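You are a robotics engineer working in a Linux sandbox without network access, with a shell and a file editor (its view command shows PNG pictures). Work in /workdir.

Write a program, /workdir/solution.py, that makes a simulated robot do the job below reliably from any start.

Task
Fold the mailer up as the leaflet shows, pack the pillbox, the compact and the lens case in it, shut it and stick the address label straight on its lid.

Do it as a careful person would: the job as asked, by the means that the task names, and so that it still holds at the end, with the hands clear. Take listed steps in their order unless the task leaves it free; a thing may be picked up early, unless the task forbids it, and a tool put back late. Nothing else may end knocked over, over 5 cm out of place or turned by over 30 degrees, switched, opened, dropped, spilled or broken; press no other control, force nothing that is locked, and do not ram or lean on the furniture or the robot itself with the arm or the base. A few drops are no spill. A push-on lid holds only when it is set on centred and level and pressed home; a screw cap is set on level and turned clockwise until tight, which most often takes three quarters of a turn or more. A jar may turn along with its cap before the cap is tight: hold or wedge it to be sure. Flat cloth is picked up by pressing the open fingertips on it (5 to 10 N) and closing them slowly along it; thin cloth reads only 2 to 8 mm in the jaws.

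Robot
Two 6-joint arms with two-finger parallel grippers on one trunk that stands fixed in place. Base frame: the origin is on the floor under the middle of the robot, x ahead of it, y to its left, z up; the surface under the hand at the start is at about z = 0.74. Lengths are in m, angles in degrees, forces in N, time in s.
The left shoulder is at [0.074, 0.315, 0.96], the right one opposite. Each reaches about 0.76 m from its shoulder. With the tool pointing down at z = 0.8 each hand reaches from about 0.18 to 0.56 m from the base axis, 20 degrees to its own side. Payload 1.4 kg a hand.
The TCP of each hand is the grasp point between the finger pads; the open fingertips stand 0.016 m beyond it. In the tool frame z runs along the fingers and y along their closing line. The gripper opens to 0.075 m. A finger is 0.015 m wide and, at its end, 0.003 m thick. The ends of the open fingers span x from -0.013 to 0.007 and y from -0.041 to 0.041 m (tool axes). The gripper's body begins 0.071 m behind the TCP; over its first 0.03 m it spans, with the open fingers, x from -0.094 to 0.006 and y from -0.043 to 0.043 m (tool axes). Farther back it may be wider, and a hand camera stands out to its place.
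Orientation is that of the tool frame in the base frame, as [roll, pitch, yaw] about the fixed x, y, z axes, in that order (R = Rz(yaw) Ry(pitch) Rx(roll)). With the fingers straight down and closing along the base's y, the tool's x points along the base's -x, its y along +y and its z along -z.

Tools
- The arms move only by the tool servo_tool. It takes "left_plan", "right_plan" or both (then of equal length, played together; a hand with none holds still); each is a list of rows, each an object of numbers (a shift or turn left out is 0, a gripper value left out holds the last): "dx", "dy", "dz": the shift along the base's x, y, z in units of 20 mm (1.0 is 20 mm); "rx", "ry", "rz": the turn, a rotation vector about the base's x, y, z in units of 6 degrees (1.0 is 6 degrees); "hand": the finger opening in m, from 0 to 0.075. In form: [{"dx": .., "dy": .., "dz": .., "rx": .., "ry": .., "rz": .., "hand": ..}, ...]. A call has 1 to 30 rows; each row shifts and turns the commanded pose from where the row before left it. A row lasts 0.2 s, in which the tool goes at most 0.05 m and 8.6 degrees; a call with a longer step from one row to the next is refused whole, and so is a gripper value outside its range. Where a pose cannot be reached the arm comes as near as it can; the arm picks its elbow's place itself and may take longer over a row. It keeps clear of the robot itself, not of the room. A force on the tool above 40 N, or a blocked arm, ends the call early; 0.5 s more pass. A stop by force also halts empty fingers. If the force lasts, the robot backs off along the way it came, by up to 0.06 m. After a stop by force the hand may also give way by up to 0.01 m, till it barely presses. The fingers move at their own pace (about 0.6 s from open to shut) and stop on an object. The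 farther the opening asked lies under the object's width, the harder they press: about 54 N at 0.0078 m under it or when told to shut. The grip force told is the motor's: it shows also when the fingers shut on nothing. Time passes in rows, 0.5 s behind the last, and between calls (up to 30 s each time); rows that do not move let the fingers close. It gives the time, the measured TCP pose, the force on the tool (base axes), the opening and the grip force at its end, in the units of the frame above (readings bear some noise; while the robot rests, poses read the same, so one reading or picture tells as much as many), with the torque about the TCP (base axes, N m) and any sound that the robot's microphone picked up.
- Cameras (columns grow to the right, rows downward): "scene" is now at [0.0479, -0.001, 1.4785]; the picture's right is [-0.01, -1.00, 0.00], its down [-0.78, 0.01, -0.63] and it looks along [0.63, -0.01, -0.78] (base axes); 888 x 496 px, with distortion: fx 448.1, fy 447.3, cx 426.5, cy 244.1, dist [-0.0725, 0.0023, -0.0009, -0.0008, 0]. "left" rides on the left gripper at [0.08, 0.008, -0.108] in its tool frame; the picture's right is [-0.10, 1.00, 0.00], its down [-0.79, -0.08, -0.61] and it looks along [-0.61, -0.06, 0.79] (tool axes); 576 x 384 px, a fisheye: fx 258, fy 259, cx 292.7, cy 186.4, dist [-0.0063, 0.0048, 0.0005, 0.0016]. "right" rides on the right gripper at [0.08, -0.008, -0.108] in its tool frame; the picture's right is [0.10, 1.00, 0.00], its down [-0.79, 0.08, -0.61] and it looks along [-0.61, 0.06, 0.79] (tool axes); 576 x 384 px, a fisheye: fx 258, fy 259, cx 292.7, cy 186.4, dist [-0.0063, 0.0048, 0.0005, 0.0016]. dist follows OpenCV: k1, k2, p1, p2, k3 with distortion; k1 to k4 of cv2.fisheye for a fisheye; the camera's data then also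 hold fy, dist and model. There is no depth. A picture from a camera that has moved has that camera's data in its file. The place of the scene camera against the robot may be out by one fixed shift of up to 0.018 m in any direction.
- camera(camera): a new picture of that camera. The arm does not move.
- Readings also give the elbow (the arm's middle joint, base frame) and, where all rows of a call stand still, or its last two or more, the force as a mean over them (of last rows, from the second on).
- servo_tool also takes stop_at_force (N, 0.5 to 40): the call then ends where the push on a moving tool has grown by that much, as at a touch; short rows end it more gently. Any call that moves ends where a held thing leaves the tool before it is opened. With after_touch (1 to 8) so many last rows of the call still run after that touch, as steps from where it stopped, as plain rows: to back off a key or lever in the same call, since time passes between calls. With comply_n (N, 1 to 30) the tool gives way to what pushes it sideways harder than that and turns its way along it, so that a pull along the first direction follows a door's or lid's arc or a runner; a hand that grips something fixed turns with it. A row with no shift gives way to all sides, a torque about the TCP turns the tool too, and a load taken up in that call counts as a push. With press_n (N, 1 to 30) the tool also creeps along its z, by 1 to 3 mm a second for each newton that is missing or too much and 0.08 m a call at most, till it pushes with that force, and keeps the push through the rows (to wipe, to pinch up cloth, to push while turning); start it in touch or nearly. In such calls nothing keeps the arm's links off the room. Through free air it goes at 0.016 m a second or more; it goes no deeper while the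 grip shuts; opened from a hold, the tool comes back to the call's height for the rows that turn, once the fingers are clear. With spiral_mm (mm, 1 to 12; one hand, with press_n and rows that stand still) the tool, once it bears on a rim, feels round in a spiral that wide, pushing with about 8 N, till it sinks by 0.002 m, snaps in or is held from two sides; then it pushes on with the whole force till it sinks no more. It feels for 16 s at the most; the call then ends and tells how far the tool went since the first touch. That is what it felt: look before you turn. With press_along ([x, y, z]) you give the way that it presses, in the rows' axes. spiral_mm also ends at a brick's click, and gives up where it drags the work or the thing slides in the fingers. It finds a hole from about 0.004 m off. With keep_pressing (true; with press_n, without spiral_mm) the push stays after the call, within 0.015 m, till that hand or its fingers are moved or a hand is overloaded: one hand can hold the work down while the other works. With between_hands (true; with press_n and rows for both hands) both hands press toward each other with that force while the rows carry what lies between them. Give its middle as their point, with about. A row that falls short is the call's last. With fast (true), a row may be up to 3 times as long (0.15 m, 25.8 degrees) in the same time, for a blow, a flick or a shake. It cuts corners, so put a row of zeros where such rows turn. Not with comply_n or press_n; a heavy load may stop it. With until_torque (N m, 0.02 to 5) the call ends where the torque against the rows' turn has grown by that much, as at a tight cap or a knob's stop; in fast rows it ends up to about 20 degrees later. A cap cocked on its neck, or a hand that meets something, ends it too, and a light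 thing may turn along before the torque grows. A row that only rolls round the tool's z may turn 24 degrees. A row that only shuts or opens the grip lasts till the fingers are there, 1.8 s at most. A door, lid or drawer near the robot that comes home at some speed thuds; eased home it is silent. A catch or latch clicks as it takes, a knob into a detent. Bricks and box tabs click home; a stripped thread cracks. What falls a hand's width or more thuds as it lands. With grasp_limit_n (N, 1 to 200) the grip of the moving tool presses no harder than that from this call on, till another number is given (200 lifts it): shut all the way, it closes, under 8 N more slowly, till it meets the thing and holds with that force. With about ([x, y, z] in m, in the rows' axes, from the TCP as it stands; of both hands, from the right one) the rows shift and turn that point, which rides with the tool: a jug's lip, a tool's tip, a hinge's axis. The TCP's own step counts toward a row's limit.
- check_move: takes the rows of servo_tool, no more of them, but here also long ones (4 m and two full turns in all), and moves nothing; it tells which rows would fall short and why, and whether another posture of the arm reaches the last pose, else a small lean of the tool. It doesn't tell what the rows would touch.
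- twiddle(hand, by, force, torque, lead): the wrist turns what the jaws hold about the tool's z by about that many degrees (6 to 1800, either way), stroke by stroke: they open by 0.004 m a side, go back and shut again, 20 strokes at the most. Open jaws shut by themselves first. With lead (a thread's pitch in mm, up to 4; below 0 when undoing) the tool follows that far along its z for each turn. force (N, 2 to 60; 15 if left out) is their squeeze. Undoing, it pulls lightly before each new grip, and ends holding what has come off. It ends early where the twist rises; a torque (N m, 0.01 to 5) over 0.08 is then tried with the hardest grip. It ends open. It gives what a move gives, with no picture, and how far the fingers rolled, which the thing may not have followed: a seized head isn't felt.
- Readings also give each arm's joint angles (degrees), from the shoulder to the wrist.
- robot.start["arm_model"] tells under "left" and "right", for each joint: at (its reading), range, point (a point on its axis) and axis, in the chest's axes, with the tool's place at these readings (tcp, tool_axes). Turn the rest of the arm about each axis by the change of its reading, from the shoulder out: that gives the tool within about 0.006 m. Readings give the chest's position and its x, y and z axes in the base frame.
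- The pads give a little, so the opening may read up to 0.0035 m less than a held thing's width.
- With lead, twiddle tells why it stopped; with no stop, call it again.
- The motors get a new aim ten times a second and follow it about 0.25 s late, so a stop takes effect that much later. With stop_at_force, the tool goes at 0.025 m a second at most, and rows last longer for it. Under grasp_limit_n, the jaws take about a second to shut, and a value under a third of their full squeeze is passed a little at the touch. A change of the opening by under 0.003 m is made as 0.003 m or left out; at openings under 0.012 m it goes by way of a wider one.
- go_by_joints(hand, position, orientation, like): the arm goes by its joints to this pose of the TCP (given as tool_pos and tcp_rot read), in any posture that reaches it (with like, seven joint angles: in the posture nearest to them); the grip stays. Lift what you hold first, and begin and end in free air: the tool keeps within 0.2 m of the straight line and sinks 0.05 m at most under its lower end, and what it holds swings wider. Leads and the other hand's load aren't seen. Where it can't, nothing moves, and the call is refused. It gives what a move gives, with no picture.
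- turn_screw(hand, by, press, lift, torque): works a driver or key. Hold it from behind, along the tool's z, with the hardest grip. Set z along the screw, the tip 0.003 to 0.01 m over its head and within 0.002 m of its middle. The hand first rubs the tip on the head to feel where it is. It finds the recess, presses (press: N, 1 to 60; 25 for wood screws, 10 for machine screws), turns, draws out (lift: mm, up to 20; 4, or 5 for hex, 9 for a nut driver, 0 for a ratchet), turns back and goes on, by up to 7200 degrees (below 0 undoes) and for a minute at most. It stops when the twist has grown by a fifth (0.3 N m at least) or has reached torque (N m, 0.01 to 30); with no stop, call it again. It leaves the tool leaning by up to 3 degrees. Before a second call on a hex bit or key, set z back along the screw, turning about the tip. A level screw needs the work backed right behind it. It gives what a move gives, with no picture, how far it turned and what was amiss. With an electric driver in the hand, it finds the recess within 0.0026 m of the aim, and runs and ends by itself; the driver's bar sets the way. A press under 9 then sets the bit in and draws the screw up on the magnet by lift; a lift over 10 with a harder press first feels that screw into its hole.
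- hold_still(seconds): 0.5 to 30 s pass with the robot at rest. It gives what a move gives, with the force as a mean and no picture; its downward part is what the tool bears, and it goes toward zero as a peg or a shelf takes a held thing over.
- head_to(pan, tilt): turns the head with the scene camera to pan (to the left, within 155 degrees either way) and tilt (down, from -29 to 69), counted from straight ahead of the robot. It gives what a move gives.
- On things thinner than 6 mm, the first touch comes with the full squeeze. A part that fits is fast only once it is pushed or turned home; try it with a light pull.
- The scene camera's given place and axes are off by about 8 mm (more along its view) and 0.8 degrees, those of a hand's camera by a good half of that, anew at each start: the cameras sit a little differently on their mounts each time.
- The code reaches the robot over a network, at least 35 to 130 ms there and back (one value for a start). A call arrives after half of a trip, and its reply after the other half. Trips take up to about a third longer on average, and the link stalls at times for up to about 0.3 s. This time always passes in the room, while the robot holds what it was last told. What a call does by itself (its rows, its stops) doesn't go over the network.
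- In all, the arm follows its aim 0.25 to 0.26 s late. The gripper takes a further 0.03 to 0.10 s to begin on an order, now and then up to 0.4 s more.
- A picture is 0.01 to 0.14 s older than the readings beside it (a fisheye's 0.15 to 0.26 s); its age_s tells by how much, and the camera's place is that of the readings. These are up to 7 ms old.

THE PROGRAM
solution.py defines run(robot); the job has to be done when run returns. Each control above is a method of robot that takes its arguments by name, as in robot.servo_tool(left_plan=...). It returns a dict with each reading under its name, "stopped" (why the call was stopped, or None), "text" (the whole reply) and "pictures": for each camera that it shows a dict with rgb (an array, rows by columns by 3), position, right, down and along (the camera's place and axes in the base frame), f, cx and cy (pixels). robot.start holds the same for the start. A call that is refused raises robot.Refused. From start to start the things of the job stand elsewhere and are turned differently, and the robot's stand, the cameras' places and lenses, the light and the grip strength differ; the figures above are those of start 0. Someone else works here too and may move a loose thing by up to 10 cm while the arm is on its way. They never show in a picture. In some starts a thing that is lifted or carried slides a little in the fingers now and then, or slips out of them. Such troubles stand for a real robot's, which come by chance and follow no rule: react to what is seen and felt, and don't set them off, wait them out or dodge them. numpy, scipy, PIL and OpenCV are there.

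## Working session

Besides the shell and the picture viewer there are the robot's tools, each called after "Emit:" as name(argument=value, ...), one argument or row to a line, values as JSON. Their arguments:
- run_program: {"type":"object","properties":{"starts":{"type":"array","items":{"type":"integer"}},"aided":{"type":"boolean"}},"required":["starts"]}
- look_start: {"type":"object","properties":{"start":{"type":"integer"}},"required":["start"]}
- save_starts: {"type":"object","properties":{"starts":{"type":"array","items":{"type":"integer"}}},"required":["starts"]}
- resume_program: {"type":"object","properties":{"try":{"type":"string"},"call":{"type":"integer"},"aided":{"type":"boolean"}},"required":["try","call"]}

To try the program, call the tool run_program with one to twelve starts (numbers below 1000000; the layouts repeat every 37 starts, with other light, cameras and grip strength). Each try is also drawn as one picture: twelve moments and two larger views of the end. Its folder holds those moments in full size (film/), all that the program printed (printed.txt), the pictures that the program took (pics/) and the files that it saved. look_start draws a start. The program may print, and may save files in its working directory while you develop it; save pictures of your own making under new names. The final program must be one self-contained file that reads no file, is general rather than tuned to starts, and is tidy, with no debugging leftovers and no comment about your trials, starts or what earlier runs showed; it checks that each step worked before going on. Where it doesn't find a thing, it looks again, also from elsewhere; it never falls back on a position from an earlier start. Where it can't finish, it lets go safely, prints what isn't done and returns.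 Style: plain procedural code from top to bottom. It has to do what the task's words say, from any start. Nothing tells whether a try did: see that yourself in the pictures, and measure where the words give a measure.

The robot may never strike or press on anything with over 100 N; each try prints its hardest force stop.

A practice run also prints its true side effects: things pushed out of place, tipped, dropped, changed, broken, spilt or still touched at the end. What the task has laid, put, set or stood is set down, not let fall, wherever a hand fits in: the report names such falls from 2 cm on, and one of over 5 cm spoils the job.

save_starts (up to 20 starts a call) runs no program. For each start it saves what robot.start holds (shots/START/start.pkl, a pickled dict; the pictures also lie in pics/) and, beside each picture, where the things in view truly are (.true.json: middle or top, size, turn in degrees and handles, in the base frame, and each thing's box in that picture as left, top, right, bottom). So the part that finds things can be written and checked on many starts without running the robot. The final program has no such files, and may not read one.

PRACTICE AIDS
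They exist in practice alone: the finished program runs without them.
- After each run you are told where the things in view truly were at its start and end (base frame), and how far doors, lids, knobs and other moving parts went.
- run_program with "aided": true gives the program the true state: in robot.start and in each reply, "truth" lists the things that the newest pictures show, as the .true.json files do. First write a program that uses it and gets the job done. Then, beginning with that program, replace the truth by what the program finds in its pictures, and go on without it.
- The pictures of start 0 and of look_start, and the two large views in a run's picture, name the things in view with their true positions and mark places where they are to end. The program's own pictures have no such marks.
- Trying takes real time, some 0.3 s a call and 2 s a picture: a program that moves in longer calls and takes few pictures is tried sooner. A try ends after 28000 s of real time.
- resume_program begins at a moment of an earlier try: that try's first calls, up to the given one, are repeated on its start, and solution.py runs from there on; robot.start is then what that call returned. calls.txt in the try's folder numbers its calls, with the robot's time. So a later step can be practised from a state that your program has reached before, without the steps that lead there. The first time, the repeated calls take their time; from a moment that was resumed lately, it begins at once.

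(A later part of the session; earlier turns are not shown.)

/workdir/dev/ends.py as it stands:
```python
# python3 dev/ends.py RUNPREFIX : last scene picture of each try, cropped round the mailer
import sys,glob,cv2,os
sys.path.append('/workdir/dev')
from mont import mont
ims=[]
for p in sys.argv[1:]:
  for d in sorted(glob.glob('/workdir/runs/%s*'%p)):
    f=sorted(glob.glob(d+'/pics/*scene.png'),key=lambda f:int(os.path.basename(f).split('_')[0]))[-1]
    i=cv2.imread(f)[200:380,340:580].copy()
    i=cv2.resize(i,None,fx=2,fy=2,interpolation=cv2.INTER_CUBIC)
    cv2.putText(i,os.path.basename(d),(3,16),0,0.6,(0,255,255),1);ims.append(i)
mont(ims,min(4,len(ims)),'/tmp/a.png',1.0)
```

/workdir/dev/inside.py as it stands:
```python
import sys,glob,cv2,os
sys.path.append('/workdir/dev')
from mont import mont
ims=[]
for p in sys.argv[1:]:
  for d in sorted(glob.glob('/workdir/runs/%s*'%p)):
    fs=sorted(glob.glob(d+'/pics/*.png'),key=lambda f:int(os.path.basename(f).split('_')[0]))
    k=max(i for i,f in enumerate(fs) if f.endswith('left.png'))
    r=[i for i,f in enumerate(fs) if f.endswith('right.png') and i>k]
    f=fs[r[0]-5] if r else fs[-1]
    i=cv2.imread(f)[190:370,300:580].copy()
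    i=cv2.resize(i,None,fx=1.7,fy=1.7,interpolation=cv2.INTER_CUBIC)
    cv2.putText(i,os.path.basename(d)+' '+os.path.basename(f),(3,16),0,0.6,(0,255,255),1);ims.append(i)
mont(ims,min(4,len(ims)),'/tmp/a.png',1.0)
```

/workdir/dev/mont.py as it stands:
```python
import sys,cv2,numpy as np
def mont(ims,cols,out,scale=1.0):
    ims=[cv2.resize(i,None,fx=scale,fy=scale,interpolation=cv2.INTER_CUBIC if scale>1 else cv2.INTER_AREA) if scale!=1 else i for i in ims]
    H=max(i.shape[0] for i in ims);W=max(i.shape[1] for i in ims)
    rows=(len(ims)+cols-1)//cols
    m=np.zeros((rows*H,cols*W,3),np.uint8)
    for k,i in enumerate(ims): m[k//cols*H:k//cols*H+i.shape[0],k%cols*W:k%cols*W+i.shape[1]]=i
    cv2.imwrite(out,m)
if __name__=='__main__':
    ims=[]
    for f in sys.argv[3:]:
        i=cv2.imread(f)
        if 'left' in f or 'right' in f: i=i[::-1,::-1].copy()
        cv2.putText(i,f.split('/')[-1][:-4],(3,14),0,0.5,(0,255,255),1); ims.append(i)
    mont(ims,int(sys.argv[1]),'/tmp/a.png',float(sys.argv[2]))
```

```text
truly, at the start (base frame, m): mailer middle [0.366, 0.001, 0.741], turned -86.0 degrees; pillbox middle [0.484, 0.271, 0.759], turned 175.0 degrees; mailer inside top [0.37, 0.001, 0.743], turned -86.0 degrees; compact middle [0.492, 0.351, 0.758], turned 175.0 degrees; lens case middle [0.499, 0.431, 0.758], turned 175.0 degrees; address label middle [0.343, -0.358, 0.815], turned -100.0 degrees; label feeder middle [0.38, -0.365, 0.777], turned -100.0 degrees; mailer right inner wall middle [0.38, -0.188, 0.741], turned to 0.0 degrees (shut 90.0, open 0.0); mailer right wall top middle [0.377, -0.154, 0.741], turned to 0.0 degrees (shut 90.0, open 0.0); mailer right front ear middle [0.288, -0.115, 0.741], turned to -0.0 degrees (shut 90.0, open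 0.0); mailer right outer wall middle [0.375, -0.119, 0.741], turned to -0.0 degrees (shut 90.0, open 0.0); lost property board middle [0.492, 0.356, 0.745], turned 175.0 degrees; mailer right back ear middle [0.461, -0.103, 0.741], turned to 0.0 degrees (shut 90.0, open 0.0)
truly, at the end (base frame, m): lens case middle [0.412, -0.044, 0.751], turned 92.0 degrees; address label middle [0.423, -0.022, 0.808], turned -90.0 degrees; label feeder middle [0.38, -0.365, 0.777], turned -100.0 degrees; lost property board middle [0.492, 0.356, 0.745], turned 175.0 degrees; mailer right wall top middle [0.427, -0.094, 0.805], turned to 85.4 degrees (shut 90.0, open 0.0); mailer right outer wall middle [0.427, -0.098, 0.773], turned to 89.6 degrees (shut 90.0, open 0.0); mailer left wall top middle [0.425, 0.076, 0.805], turned to 85.7 degrees (shut 90.0, open 0.0); mailer right lid wing middle [0.426, -0.085, 0.783], turned to 93.7 degrees (shut 90.0, open 0.0); mailer right inner wall middle [0.427, -0.09, 0.774], turned to 94.0 degrees (shut 90.0, open 0.0); mailer left outer wall middle [0.425, 0.08, 0.773], turned to 89.6 degrees (shut 90.0, open 0.0); mailer left inner wall middle [0.425, 0.072, 0.774], turned to 93.6 degrees (shut 90.0, open 0.0)
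truly, parts that move: mailer right inner wall turns from 90 (shut) to 0 (open) degrees: 0 at the start, -0.2 to 135.8 on the way, 94 at the end; mailer right wall top turns from 90 (shut) to 0 (open) degrees: 0 at the start, -0.1 to 88 on the way, 85.4 at the end; mailer right front ear turns from 90 (shut) to 0 (open) degrees: -0 at the start, -77.1 to 168.4 on the way, 89.5 at the end; mailer right outer wall turns from 90 (shut) to 0 (open) degrees: -0 at the start, -2.1 to 90.4 on the way, 89.6 at the end; mailer right back ear turns from 90 (shut) to 0 (open) degrees: 0 at the start, -0.2 to 163.8 on the way, 89.5 at the end; mailer left inner wall turns from 90 (shut) to 0 (open) degrees: 0 at the start, -0.1 to 137.9 on the way, 93.6 at the end; mailer left wall top turns from 90 (shut) to 0 (open) degrees: 0 at the start, -0.1 to 86.9 on the way, 85.7 at the end; mailer left outer wall turns from 90 (shut) to 0 (open) degrees: -0 at the start, -2 to 90.5 on the way, 89.6 at the end
The mailer is packed, shut and labelled.

start 1149: the program ran to its end; ended at 1290 s after 687 calls; force stops 0; side effects: none; picture: runs/110_start1149/film.png
truly, at the start (base frame, m): mailer middle [0.443, 0.011, 0.741], turned -142.0 degrees; pillbox middle [0.622, 0.494, 0.759], turned 12.0 degrees; mailer inside top [0.445, 0.008, 0.743], turned -142.0 degrees; compact middle [0.638, 0.416, 0.758], turned 12.0 degrees; lens case middle [0.654, 0.337, 0.758], turned 12.0 degrees; address label middle [0.476, -0.362, 0.815], turned -75.0 degrees; label feeder middle [0.513, -0.352, 0.777], turned -75.0 degrees; mailer right lid wing middle [0.472, -0.188, 0.741], turned to 0.0 degrees (shut 90.0, open 0.0); mailer right inner wall middle [0.294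, -0.106, 0.741], turned to 0.0 degrees (shut 90.0, open 0.0); mailer right back ear middle [0.41, -0.125, 0.741], turned to 0.0 degrees (shut 90.0, open 0.0); mailer right wall top middle [0.321, -0.084, 0.741], turned to 0.0 degrees (shut 90.0, open 0.0); mailer right outer wall middle [0.349, -0.063, 0.741], turned to -0.0 degrees (shut 90.0, open 0.0)
truly, at the end (base frame, m): lens case middle [0.41, -0.028, 0.751], turned -89.0 degrees; address label middle [0.43, -0.02, 0.804], turned -90.0 degrees; label feeder middle [0.513, -0.352, 0.777], turned -75.0 degrees; mailer left wall top middle [0.424, 0.085, 0.805], turned to 87.9 degrees (shut 90.0, open 0.0); mailer right wall top middle [0.426, -0.085, 0.805], turned to 86.1 degrees (shut 90.0, open 0.0); mailer left outer wall middle [0.424, 0.089, 0.773], turned to 89.6 degrees (shut 90.0, open 0.0); mailer right outer wall middle [0.426, -0.088, 0.773], turned to 89.6 degrees (shut 90.0, open 0.0); mailer left inner wall middle [0.425, 0.082, 0.774], turned to 91.5 degrees (shut 90.0, open 0.0); mailer right inner wall middle [0.426, -0.081, 0.774], turned to 93.3 degrees (shut 90.0, open 0.0)
truly, parts that move: mailer right lid wing turns from 90 (shut) to 0 (open) degrees: 0 at the start, -0.1 to 165.4 on the way, 92.7 at the end; mailer right inner wall turns from 90 (shut) to 0 (open) degrees: 0 at the start, 0 to 133.2 on the way, 93.3 at the end; mailer right back ear turns from 90 (shut) to 0 (open) degrees: 0 at the start, 0 to 162.4 on the way, 89.5 at the end; mailer right wall top turns from 90 (shut) to 0 (open) degrees: 0 at the start, -0.1 to 88.6 on the way, 86.1 at the end; mailer right outer wall turns from 90 (shut) to 0 (open) degrees: -0 at the start, -1.3 to 90.5 on the way, 89.6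 at the end; mailer left front ear turns from 90 (shut) to 0 (open) degrees: -0 at the start, -77.3 to 172 on the way, 89.5 at the end; mailer front wall turns from 90 (shut) to 0 (open) degrees: 0 at the start, -37.7 to 160.8 on the way, 89.4 at the end; mailer left outer wall turns from 90 (shut) to 0 (open) degrees: -0 at the start, -1.1 to 90.5 on the way, 89.6 at the end
The mailer is packed, shut and labelled.

start 1158: the program ran to its end; ended at 1283 s after 693 calls; force stops 0; side effects: none; picture: runs/110_start1158/film.png
truly, at the start (base frame, m): mailer middle [0.475, -0.061, 0.741], turned -106.0 degrees; pillbox middle [0.504, 0.367, 0.759], turned 117.0 degrees; mailer inside top [0.479, -0.062, 0.743], turned -106.0 degrees; compact middle [0.575, 0.403, 0.758], turned 117.0 degrees; lens case middle [0.646, 0.44, 0.758], turned 117.0 degrees; address label middle [0.546, -0.36, 0.815], turned -78.0 degrees; mailer right front ear middle [0.362, -0.143, 0.741], turned to -0.0 degrees (shut 90.0, open 0.0); mailer front wall middle [0.391, -0.037, 0.741], turned to 0.0 degrees (shut 90.0, open 0.0); mailer right outer wall middle [0.443, -0.176, 0.741], turned to -0.0 degrees (shut 90.0, open 0.0); mailer right wall top middle [0.434, -0.21, 0.741], turned to 0.0 degrees (shut 90.0, open 0.0); mailer right inner wall middle [0.425, -0.243, 0.741], turned to 0.0 degrees (shut 90.0, open 0.0); mailer left front ear middle [0.421, 0.068, 0.741], turned to -0.0 degrees (shut 90.0, open 0.0); mailer right back ear middle [0.529, -0.19, 0.741], turned to 0.0 degrees (shut 90.0, open 0.0); mailer back wall middle [0.56, -0.084, 0.741], turned to -0.0 degrees (shut 90.0, open 0.0); mailer left outer wall middle [0.508, 0.055,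 0.741], turned to -0.0 degrees (shut 90.0, open 0.0); mailer left wall top middle [0.517, 0.088, 0.741], turned to 0.0 degrees (shut 90.0, open 0.0)
truly, at the end (base frame, m): mailer middle [0.428, 0.0, 0.741], turned -91.0 degrees; pillbox middle [0.463, -0.006, 0.752], turned 85.0 degrees; compact middle [0.419, 0.028, 0.751], turned 131.0 degrees; lens case middle [0.413, -0.034, 0.751], turned -92.0 degrees; address label middle [0.431, -0.017, 0.806], turned -90.0 degrees; label feeder middle [0.583, -0.352, 0.777], turned -78.0 degrees; lost property board middle [0.58, 0.405, 0.745], turned 117.0 degrees; mailer left wall top middle [0.43, 0.085, 0.805], turned to 87.2 degrees (shut 90.0, open 0.0); mailer right wall top middle [0.427, -0.085, 0.805], turned to 85.5 degrees (shut 90.0, open 0.0); mailer left outer wall middle [0.43, 0.089, 0.773], turned to 89.6 degrees (shut 90.0, open 0.0); mailer left lid wing middle [0.43, 0.076, 0.781], turned to 91.9 degrees (shut 90.0, open 0.0); mailer right outer wall middle [0.426, -0.088, 0.773], turned to 89.6 degrees (shut 90.0, open 0.0); mailer left inner wall middle [0.43, 0.082, 0.774], turned to 92.1 degrees (shut 90.0, open 0.0); mailer right inner wall middle [0.427, -0.081, 0.774], turned to 93.8 degrees (shut 90.0, open 0.0); mailer right lid wing middle [0.427, -0.076, 0.781], turned to 92.8 degrees (shut 90.0, open 0.0)
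truly, parts that move: mailer right front ear turns from 90 (shut) to 0 (open) degrees: -0 at the start, -74.1 to 168.4 on the way, 89.5 at the end; mailer front wall turns from 90 (shut) to 0 (open) degrees: 0 at the start, -41.8 to 159.9 on the way, 89.4 at the end; mailer right outer wall turns from 90 (shut) to 0 (open) degrees: -0 at the start, -2.4 to 90.4 on the way, 89.6 at the end; mailer right wall top turns from 90 (shut) to 0 (open) degrees: 0 at the start, -0.5 to 88.3 on the way, 85.5 at the end; mailer right inner wall turns from 90 (shut) to 0 (open) degrees: 0 at the start, -0.1 to 130.8 on the way, 93.8 at the end; mailer left front ear turns from 90 (shut) to 0 (open) degrees: -0 at the start, -74.1 to 164 on the way, 89.5 at the end; mailer right back ear turns from 90 (shut) to 0 (open) degrees: 0 at the start, 0 to 161.2 on the way, 89.5 at the end; mailer back wall turns from 90 (shut) to 0 (open) degrees: -0 at the start, -0.3 to 119.8 on the way, 90.9 at the end
The mailer is packed, shut and labelled.

start 1159: the program ran to its end; ended at 1271 s after 686 calls; force stops 0; side effects: none; picture: runs/110_start1159/film.png
truly, at the start (base frame, m): mailer middle [0.417, -0.044, 0.741], turned -30.0 degrees; pillbox middle [0.483, 0.462, 0.759], turned 7.0 degrees; mailer inside top [0.419, -0.041, 0.743], turned -30.0 degrees; compact middle [0.493, 0.383, 0.758], turned 7.0 degrees; lens case middle [0.503, 0.304, 0.758], turned 7.0 degrees; address label middle [0.471, -0.375, 0.815], turned -93.0 degrees; label feeder middle [0.509, -0.377, 0.777], turned -93.0 degrees; mailer right front ear middle [0.469, -0.174, 0.741], turned to -0.0 degrees (shut 90.0, open 0.0); mailer front wall middle [0.374, -0.12, 0.741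], turned to 0.0 degrees (shut 90.0, open 0.0); lost property board middle [0.494, 0.378, 0.745], turned 7.0 degrees; mailer left front ear middle [0.279, -0.064, 0.741], turned to -0.0 degrees (shut 90.0, open 0.0); mailer right outer wall middle [0.521, -0.104, 0.741], turned to -0.0 degrees (shut 90.0, open 0.0); mailer right wall top middle [0.552, -0.121, 0.741], turned to 0.0 degrees (shut 90.0, open 0.0)
truly, at the end (base frame, m): mailer middle [0.416, -0.021, 0.741], turned -89.0 degrees; lens case middle [0.401, -0.053, 0.751], turned -88.0 degrees; address label middle [0.417, -0.041, 0.804], turned -90.0 degrees; label feeder middle [0.51, -0.377, 0.777], turned -93.0 degrees; lost property board middle [0.494, 0.378, 0.745], turned 7.0 degrees; mailer right wall top middle [0.417, -0.106, 0.805], turned to 88.0 degrees (shut 90.0, open 0.0); mailer right outer wall middle [0.417, -0.11, 0.773], turned to 89.6 degrees (shut 90.0, open 0.0); mailer right inner wall middle [0.417, -0.103, 0.774], turned to 91.4 degrees (shut 90.0, open 0.0); mailer left wall top middle [0.415, 0.064, 0.805], turned to 86.4 degrees (shut 90.0, open 0.0)
truly, parts that move: mailer right front ear turns from 90 (shut) to 0 (open) degrees: -0 at the start, -76 to 172 on the way, 89.5 at the end; mailer front wall turns from 90 (shut) to 0 (open) degrees: 0 at the start, -40.4 to 160.4 on the way, 89.4 at the end; mailer left front ear turns from 90 (shut) to 0 (open) degrees: -0 at the start, -76 to 167.2 on the way, 89.5 at the end; mailer right outer wall turns from 90 (shut) to 0 (open) degrees: -0 at the start, -2.4 to 90.5 on the way, 89.6 at the end; mailer right wall top turns from 90 (shut) to 0 (open) degrees: 0 at the start, -0.1 to 90.8 on the way, 88 at the end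; mailer left lid wing turns from 90 (shut) to 0 (open) degrees: 0 at the start, -0.2 to 164.1 on the way, 91.5 at the end; mailer left back ear turns from 90 (shut) to 0 (open) degrees: 0 at the start, -0.1 to 158.8 on the way, 90 at the end; mailer left outer wall turns from 90 (shut) to 0 (open) degrees: -0 at the start, -2.4 to 90.5 on the way, 89.6 at the end
The mailer is packed, shut and labelled.

start 1162: the program ran to its end; ended at 1224 s after 675 calls; force stops 0; side effects: none; picture: runs/110_start1162/film.png
truly, at the start (base frame, m): mailer middle [0.401, -0.04, 0.741], turned -101.0 degrees; pillbox middle [0.597, 0.447, 0.759], turned -23.0 degrees; mailer inside top [0.405, -0.041, 0.743], turned -101.0 degrees; compact middle [0.566, 0.374, 0.758], turned -23.0 degrees; lens case middle [0.534, 0.3, 0.758], turned -23.0 degrees; address label middle [0.457, -0.383, 0.815], turned -121.0 degrees; label feeder middle [0.489, -0.403, 0.777], turned -121.0 degrees; mailer right inner wall middle [0.365, -0.226, 0.741], turned to 0.0 degrees (shut 90.0, open 0.0); mailer right wall top middle [0.371, -0.192, 0.741], turned to 0.0 degrees (shut 90.0, open 0.0); mailer right outer wall middle [0.378, -0.158, 0.741], turned to -0.0 degrees (shut 90.0, open 0.0); mailer right front ear middle [0.295, -0.132, 0.741], turned to -0.0 degrees (shut 90.0, open 0.0); mailer right back ear middle [0.465, -0.164, 0.741], turned to 0.0 degrees (shut 90.0, open 0.0); lost property board middle [0.564, 0.369, 0.745], turned -23.0 degrees; mailer right lid wing middle [0.553, -0.172, 0.741], turned to 0.0 degrees (shut 90.0, open 0.0)
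truly, at the end (base frame, m): mailer middle [0.412, -0.013, 0.741], turned -92.0 degrees; lens case middle [0.396, -0.04, 0.751], turned -93.0 degrees; address label middle [0.416, -0.028, 0.806], turned -94.0 degrees; label feeder middle [0.489, -0.403, 0.777], turned -121.0 degrees; lost property board middle [0.564, 0.369, 0.745], turned -23.0 degrees; mailer right wall top middle [0.408, -0.098, 0.805], turned to 85.1 degrees (shut 90.0, open 0.0); mailer left wall top middle [0.416, 0.073, 0.805], turned to 86.9 degrees (shut 90.0, open 0.0); mailer right outer wall middle [0.408, -0.101, 0.773], turned to 89.6 degrees (shut 90.0, open 0.0); mailer right inner wall middle [0.409, -0.094, 0.774], turned to 94.2 degrees (shut 90.0, open 0.0); mailer right lid wing middle [0.409, -0.088, 0.781], turned to 93.3 degrees (shut 90.0, open 0.0); mailer left outer wall middle [0.416, 0.076, 0.773], turned to 89.6 degrees (shut 90.0, open 0.0); mailer right back ear middle [0.439, -0.099, 0.771], turned to 89.5 degrees (shut 90.0, open 0.0); mailer left lid wing middle [0.416, 0.063, 0.781], turned to 92.6 degrees (shut 90.0, open 0.0); mailer left inner wall middle [0.416, 0.069, 0.774], turned to 92.5 degrees (shut 90.0, open 0.0)
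truly, parts that move: mailer right inner wall turns from 90 (shut) to 0 (open) degrees: 0 at the start, 0 to 131.9 on the way, 94.2 at the end; mailer right wall top turns from 90 (shut) to 0 (open) degrees: 0 at the start, -0.1 to 87.6 on the way, 85.1 at the end; mailer right outer wall turns from 90 (shut) to 0 (open) degrees: -0 at the start, -2.4 to 90.4 on the way, 89.6 at the end; mailer right front ear turns from 90 (shut) to 0 (open) degrees: -0 at the start, -75.4 to 169.5 on the way, 89.5 at the end; mailer right back ear turns from 90 (shut) to 0 (open) degrees: 0 at the start, -0.1 to 159.5 on the way, 89.5 at the end; mailer right lid wing turns from 90 (shut) to 0 (open) degrees: 0 at the start, -0.6 to 168.2 on the way, 93.3 at the end; mailer left inner wall turns from 90 (shut) to 0 (open) degrees: 0 at the start, -0.1 to 139.2 on the way, 92.5 at the end; mailer left front ear turns from 90 (shut) to 0 (open) degrees: -0 at the start, -75.4 to 165.4 on the way, 89.5 at the end
The mailer is packed, shut and labelled.

start 1165: the program ran to its end; ended at 1267 s after 673 calls; force stops 0; side effects: none; picture: runs/110_start1165/film.png
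truly, at the start (base frame, m): mailer middle [0.42, 0.048, 0.741], turned -76.0 degrees; pillbox middle [0.559, 0.33, 0.759], turned -105.0 degrees; mailer inside top [0.424, 0.049, 0.743], turned -76.0 degrees; compact middle [0.482, 0.351, 0.758], turned -105.0 degrees; lens case middle [0.405, 0.373, 0.758], turned -105.0 degrees; address label middle [0.475, -0.373, 0.815], turned -87.0 degrees; mailer right front ear middle [0.362, -0.08, 0.741], turned to -0.0 degrees (shut 90.0, open 0.0); mailer left inner wall middle [0.374, 0.231, 0.741], turned to 0.0 degrees (shut 90.0, open 0.0); mailer front wall middle [0.335, 0.027, 0.741], turned to 0.0 degrees (shut 90.0, open 0.0); mailer left wall top middle [0.382, 0.198, 0.741], turned to 0.0 degrees (shut 90.0, open 0.0); mailer left front ear middle [0.309, 0.133, 0.741], turned to -0.0 degrees (shut 90.0, open 0.0); mailer left outer wall middle [0.391, 0.164, 0.741], turned to -0.0 degrees (shut 90.0, open 0.0); mailer right outer wall middle [0.449, -0.069, 0.741], turned to -0.0 degrees (shut 90.0, open 0.0); mailer right wall top middle [0.457, -0.102, 0.741], turned to 0.0 degrees (shut 90.0, open 0.0); lost property board middle [0.477, 0.353, 0.745], turned -105.0 degrees; mailer right inner wall middle [0.466, -0.136, 0.741], turned to 0.0 degrees (shut 90.0, open 0.0)
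truly, at the end (base frame, m): lens case middle [0.405, -0.032, 0.751], turned 91.0 degrees; address label middle [0.42, -0.021, 0.806], turned -90.0 degrees; label feeder middle [0.513, -0.371, 0.777], turned -87.0 degrees; lost property board middle [0.477, 0.353, 0.745], turned -105.0 degrees; mailer right wall top middle [0.419, -0.087, 0.805], turned to 85.8 degrees (shut 90.0, open 0.0); mailer left wall top middle [0.421, 0.084, 0.805], turned to 87.4 degrees (shut 90.0, open 0.0); mailer right outer wall middle [0.419, -0.09, 0.773], turned to 89.6 degrees (shut 90.0, open 0.0); mailer left outer wall middle [0.421, 0.087, 0.773], turned to 89.6 degrees (shut 90.0, open 0.0); mailer right lid wing middle [0.419, -0.078, 0.781], turned to 91.5 degrees (shut 90.0, open 0.0); mailer right inner wall middle [0.419, -0.083, 0.774], turned to 93.5 degrees (shut 90.0, open 0.0); mailer left inner wall middle [0.42, 0.08, 0.774], turned to 91.9 degrees (shut 90.0, open 0.0)
truly, parts that move: mailer right front ear turns from 90 (shut) to 0 (open) degrees: -0 at the start, -76.2 to 164.9 on the way, 89.5 at the end; mailer left inner wall turns from 90 (shut) to 0 (open) degrees: 0 at the start, -0.1 to 135.7 on the way, 91.9 at the end; mailer front wall turns from 90 (shut) to 0 (open) degrees: 0 at the start, -39.2 to 160.5 on the way, 89.4 at the end; mailer left wall top turns from 90 (shut) to 0 (open) degrees: 0 at the start, -0.1 to 88.5 on the way, 87.4 at the end; mailer left front ear turns from 90 (shut) to 0 (open) degrees: -0 at the start, -76.2 to 166 on the way, 89.5 at the end; mailer left outer wall turns from 90 (shut) to 0 (open) degrees: -0 at the start, -1.5 to 90.5 on the way, 89.6 at the end; mailer right outer wall turns from 90 (shut) to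 0 (open) degrees: -0 at the start, -1.6 to 90.4 on the way, 89.6 at the end; mailer right wall top turns from 90 (shut) to 0 (open) degrees: 0 at the start, -0.1 to 88.1 on the way, 85.8 at the end
The mailer is packed, shut and labelled.
```

```bash
cd /workdir && python3 dev/ends.py 110 && cp /tmp/a.png /tmp/ends.png && python3 dev/inside.py 110 && cp /tmp/a.png /tmp/inside.png; ls runs/110_start1123 runs/110_start1123/pics | head -80
```

```text
runs/110_start1123:
calls.txt
film
film.png
pics
printed.txt
solution.py

runs/110_start1123/pics:
000_left.json
000_left.png
000_right.json
000_right.png
000_scene.json
000_scene.png
003_scene.json
003_scene.png
007_left.json
007_left.png
010_left.json
010_left.png
013_left.json
013_left.png
015_left.json
015_left.png
019_left.json
019_left.png
023_left.json
023_left.png
026_left.json
026_left.png
033_right.json
033_right.png
037_right.json
037_right.png
039_right.json
039_right.png
042_right.json
042_right.png
045_right.json
045_right.png
049_right.json
049_right.png
053_right.json
053_right.png
058_scene.json
058_scene.png
059_scene.json
059_scene.png
060_scene.json
060_scene.png
072_scene.json
072_scene.png
075_scene.json
075_scene.png
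102_scene.json
102_scene.png
116_scene.json
116_scene.png
121_scene.json
121_scene.png
135_scene.json
135_scene.png
144_scene.json
144_scene.png
149_scene.json
149_scene.png
181_scene.json
181_scene.png
182_scene.json
182_scene.png
187_scene.json
187_scene.png
201_scene.json
201_scene.png
209_scene.json
209_scene.png
214_scene.json
214_scene.png
228_scene.json
```

View /workdir/runs/110_start1123/film.png

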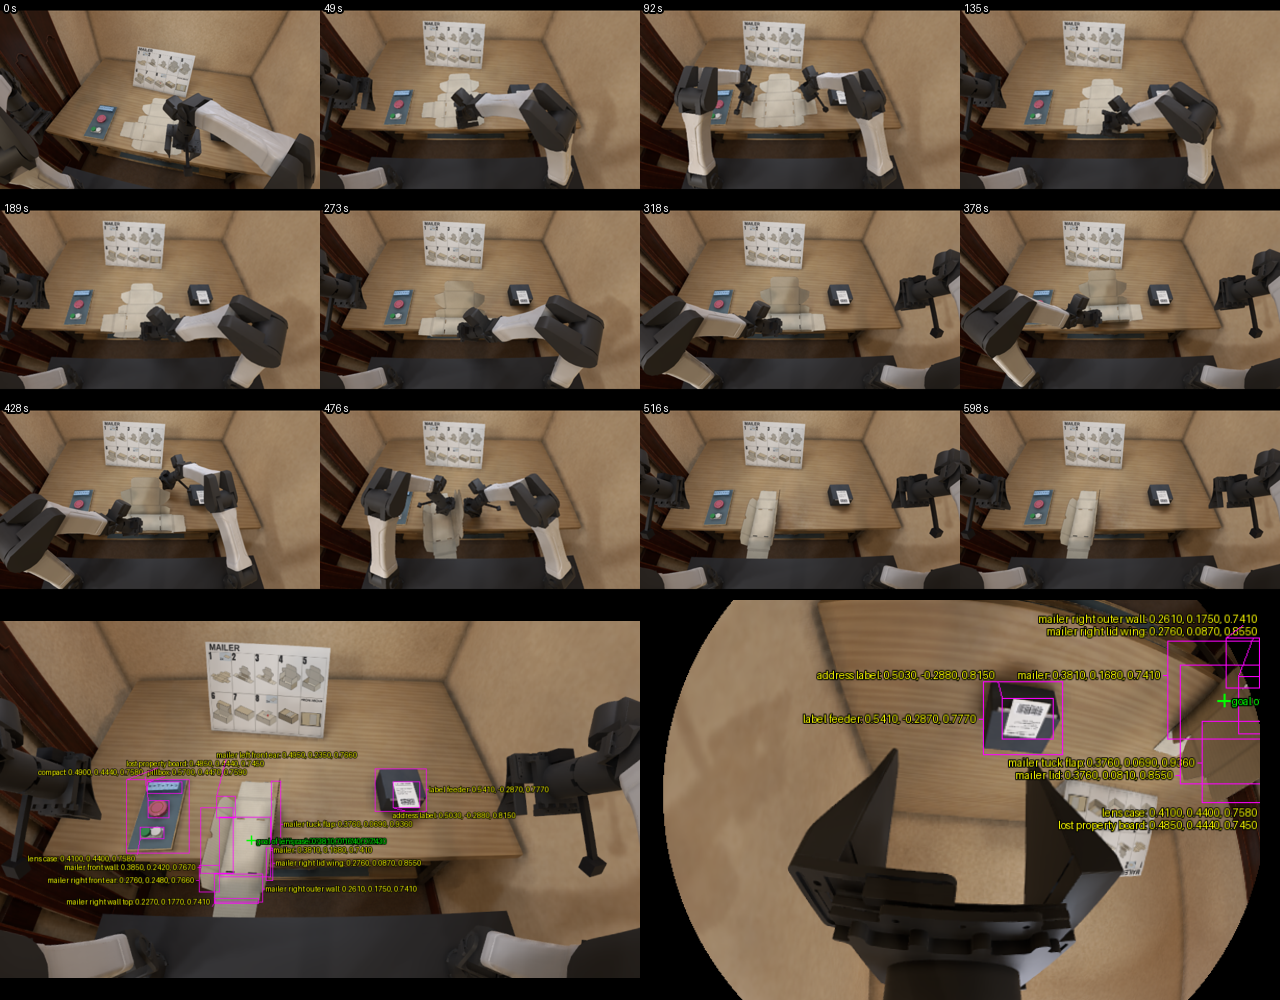

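```bash
cd /workdir && sed -n 225,330p runs/110_start1123/calls.txt | cut -c1-220; ls runs/110_start1123/pics | grep png | tail -25
```

```text
225 380.0 s servo_tool
226 381.6 s servo_tool
227 382.6 s servo_tool
228 383.6 s servo_tool
229 383.6 s camera
230 387.6 s servo_tool
231 391.3 s servo_tool
232 392.3 s servo_tool
233 394.9 s servo_tool
234 395.9 s servo_tool
235 396.9 s servo_tool
236 397.8 s servo_tool
237 398.8 s servo_tool
238 400.8 s servo_tool
239 403.0 s servo_tool
240 404.6 s servo_tool
241 406.2 s servo_tool
242 407.8 s servo_tool
243 409.4 s servo_tool
244 410.4 s servo_tool
245 411.4 s servo_tool
246 415.9 s hold_still
247 418.7 s servo_tool
248 420.5 s servo_tool
249 421.9 s servo_tool
250 422.9 s servo_tool
251 423.9 s servo_tool
252 424.9 s servo_tool
253 428.1 s servo_tool
254 428.1 s camera
255 429.3 s camera
256 430.9 s servo_tool
257 432.5 s servo_tool
258 433.5 s servo_tool
259 434.5 s servo_tool
260 434.6 s camera
261 437.6 s servo_tool
262 439.8 s servo_tool
263 444.0 s servo_tool
264 445.8 s servo_tool
265 450.2 s servo_tool
266 450.3 s camera
267 456.3 s servo_tool
268 457.3 s servo_tool
269 458.2 s servo_tool
270 460.0 s servo_tool
271 463.2 s servo_tool
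272 464.4 s servo_tool
273 465.4 s servo_tool
274 466.4 s servo_tool
275 467.4 s servo_tool
276 468.4 s servo_tool
277 471.6 s servo_tool
278 473.6 s servo_tool
279 475.6 s servo_tool
280 477.5 s servo_tool
281 481.1 s hold_still
282 482.9 s servo_tool
283 484.5 s servo_tool
284 486.7 s servo_tool
285 490.9 s servo_tool
286 491.0 s camera
287 493.8 s camera
288 500.2 s servo_tool
289 502.0 s servo_tool
290 502.8 s servo_tool
291 504.2 s servo_tool
292 505.1 s go_by_joints
293 506.3 s servo_tool
294 507.5 s servo_tool
295 509.3 s servo_tool
296 510.1 s servo_tool
297 511.4 s servo_tool
298 512.3 s go_by_joints
299 513.2 s servo_tool
300 513.3 s camera
301 515.5 s camera
302 522.2 s servo_tool
303 523.4 s servo_tool
304 524.8 s servo_tool
305 525.6 s servo_tool
306 527.0 s servo_tool
307 527.8 s go_by_joints
308 529.0 s servo_tool
309 530.2 s servo_tool
310 531.6 s servo_tool
311 532.4 s servo_tool
312 534.6 s servo_tool
313 535.4 s go_by_joints
314 537.4 s servo_tool
315 537.4 s camera
316 542.6 s servo_tool
317 543.8 s servo_tool
318 545.2 s servo_tool
319 546.0 s servo_tool
320 547.4 s servo_tool
321 548.2 s go_by_joints
322 549.2 s servo_tool
323 550.4 s servo_tool
324 551.8 s servo_tool
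325 552.6 s servo_tool
326 554.8 s servo_tool
327 555.6 s go_by_joints
328 557.5 s servo_tool
329 557.6 s camera
330 562.8 s servo_tool
135_scene.png
144_scene.png
149_scene.png
181_scene.png
182_scene.png
187_scene.png
201_scene.png
209_scene.png
214_scene.png
228_scene.png
234_scene.png
247_scene.png
253_scene.png
258_scene.png
285_scene.png
286_scene.png
291_scene.png
297_scene.png
318_scene.png
319_scene.png
332_scene.png
333_scene.png
347_scene.png
361_scene.png
375_scene.png
```

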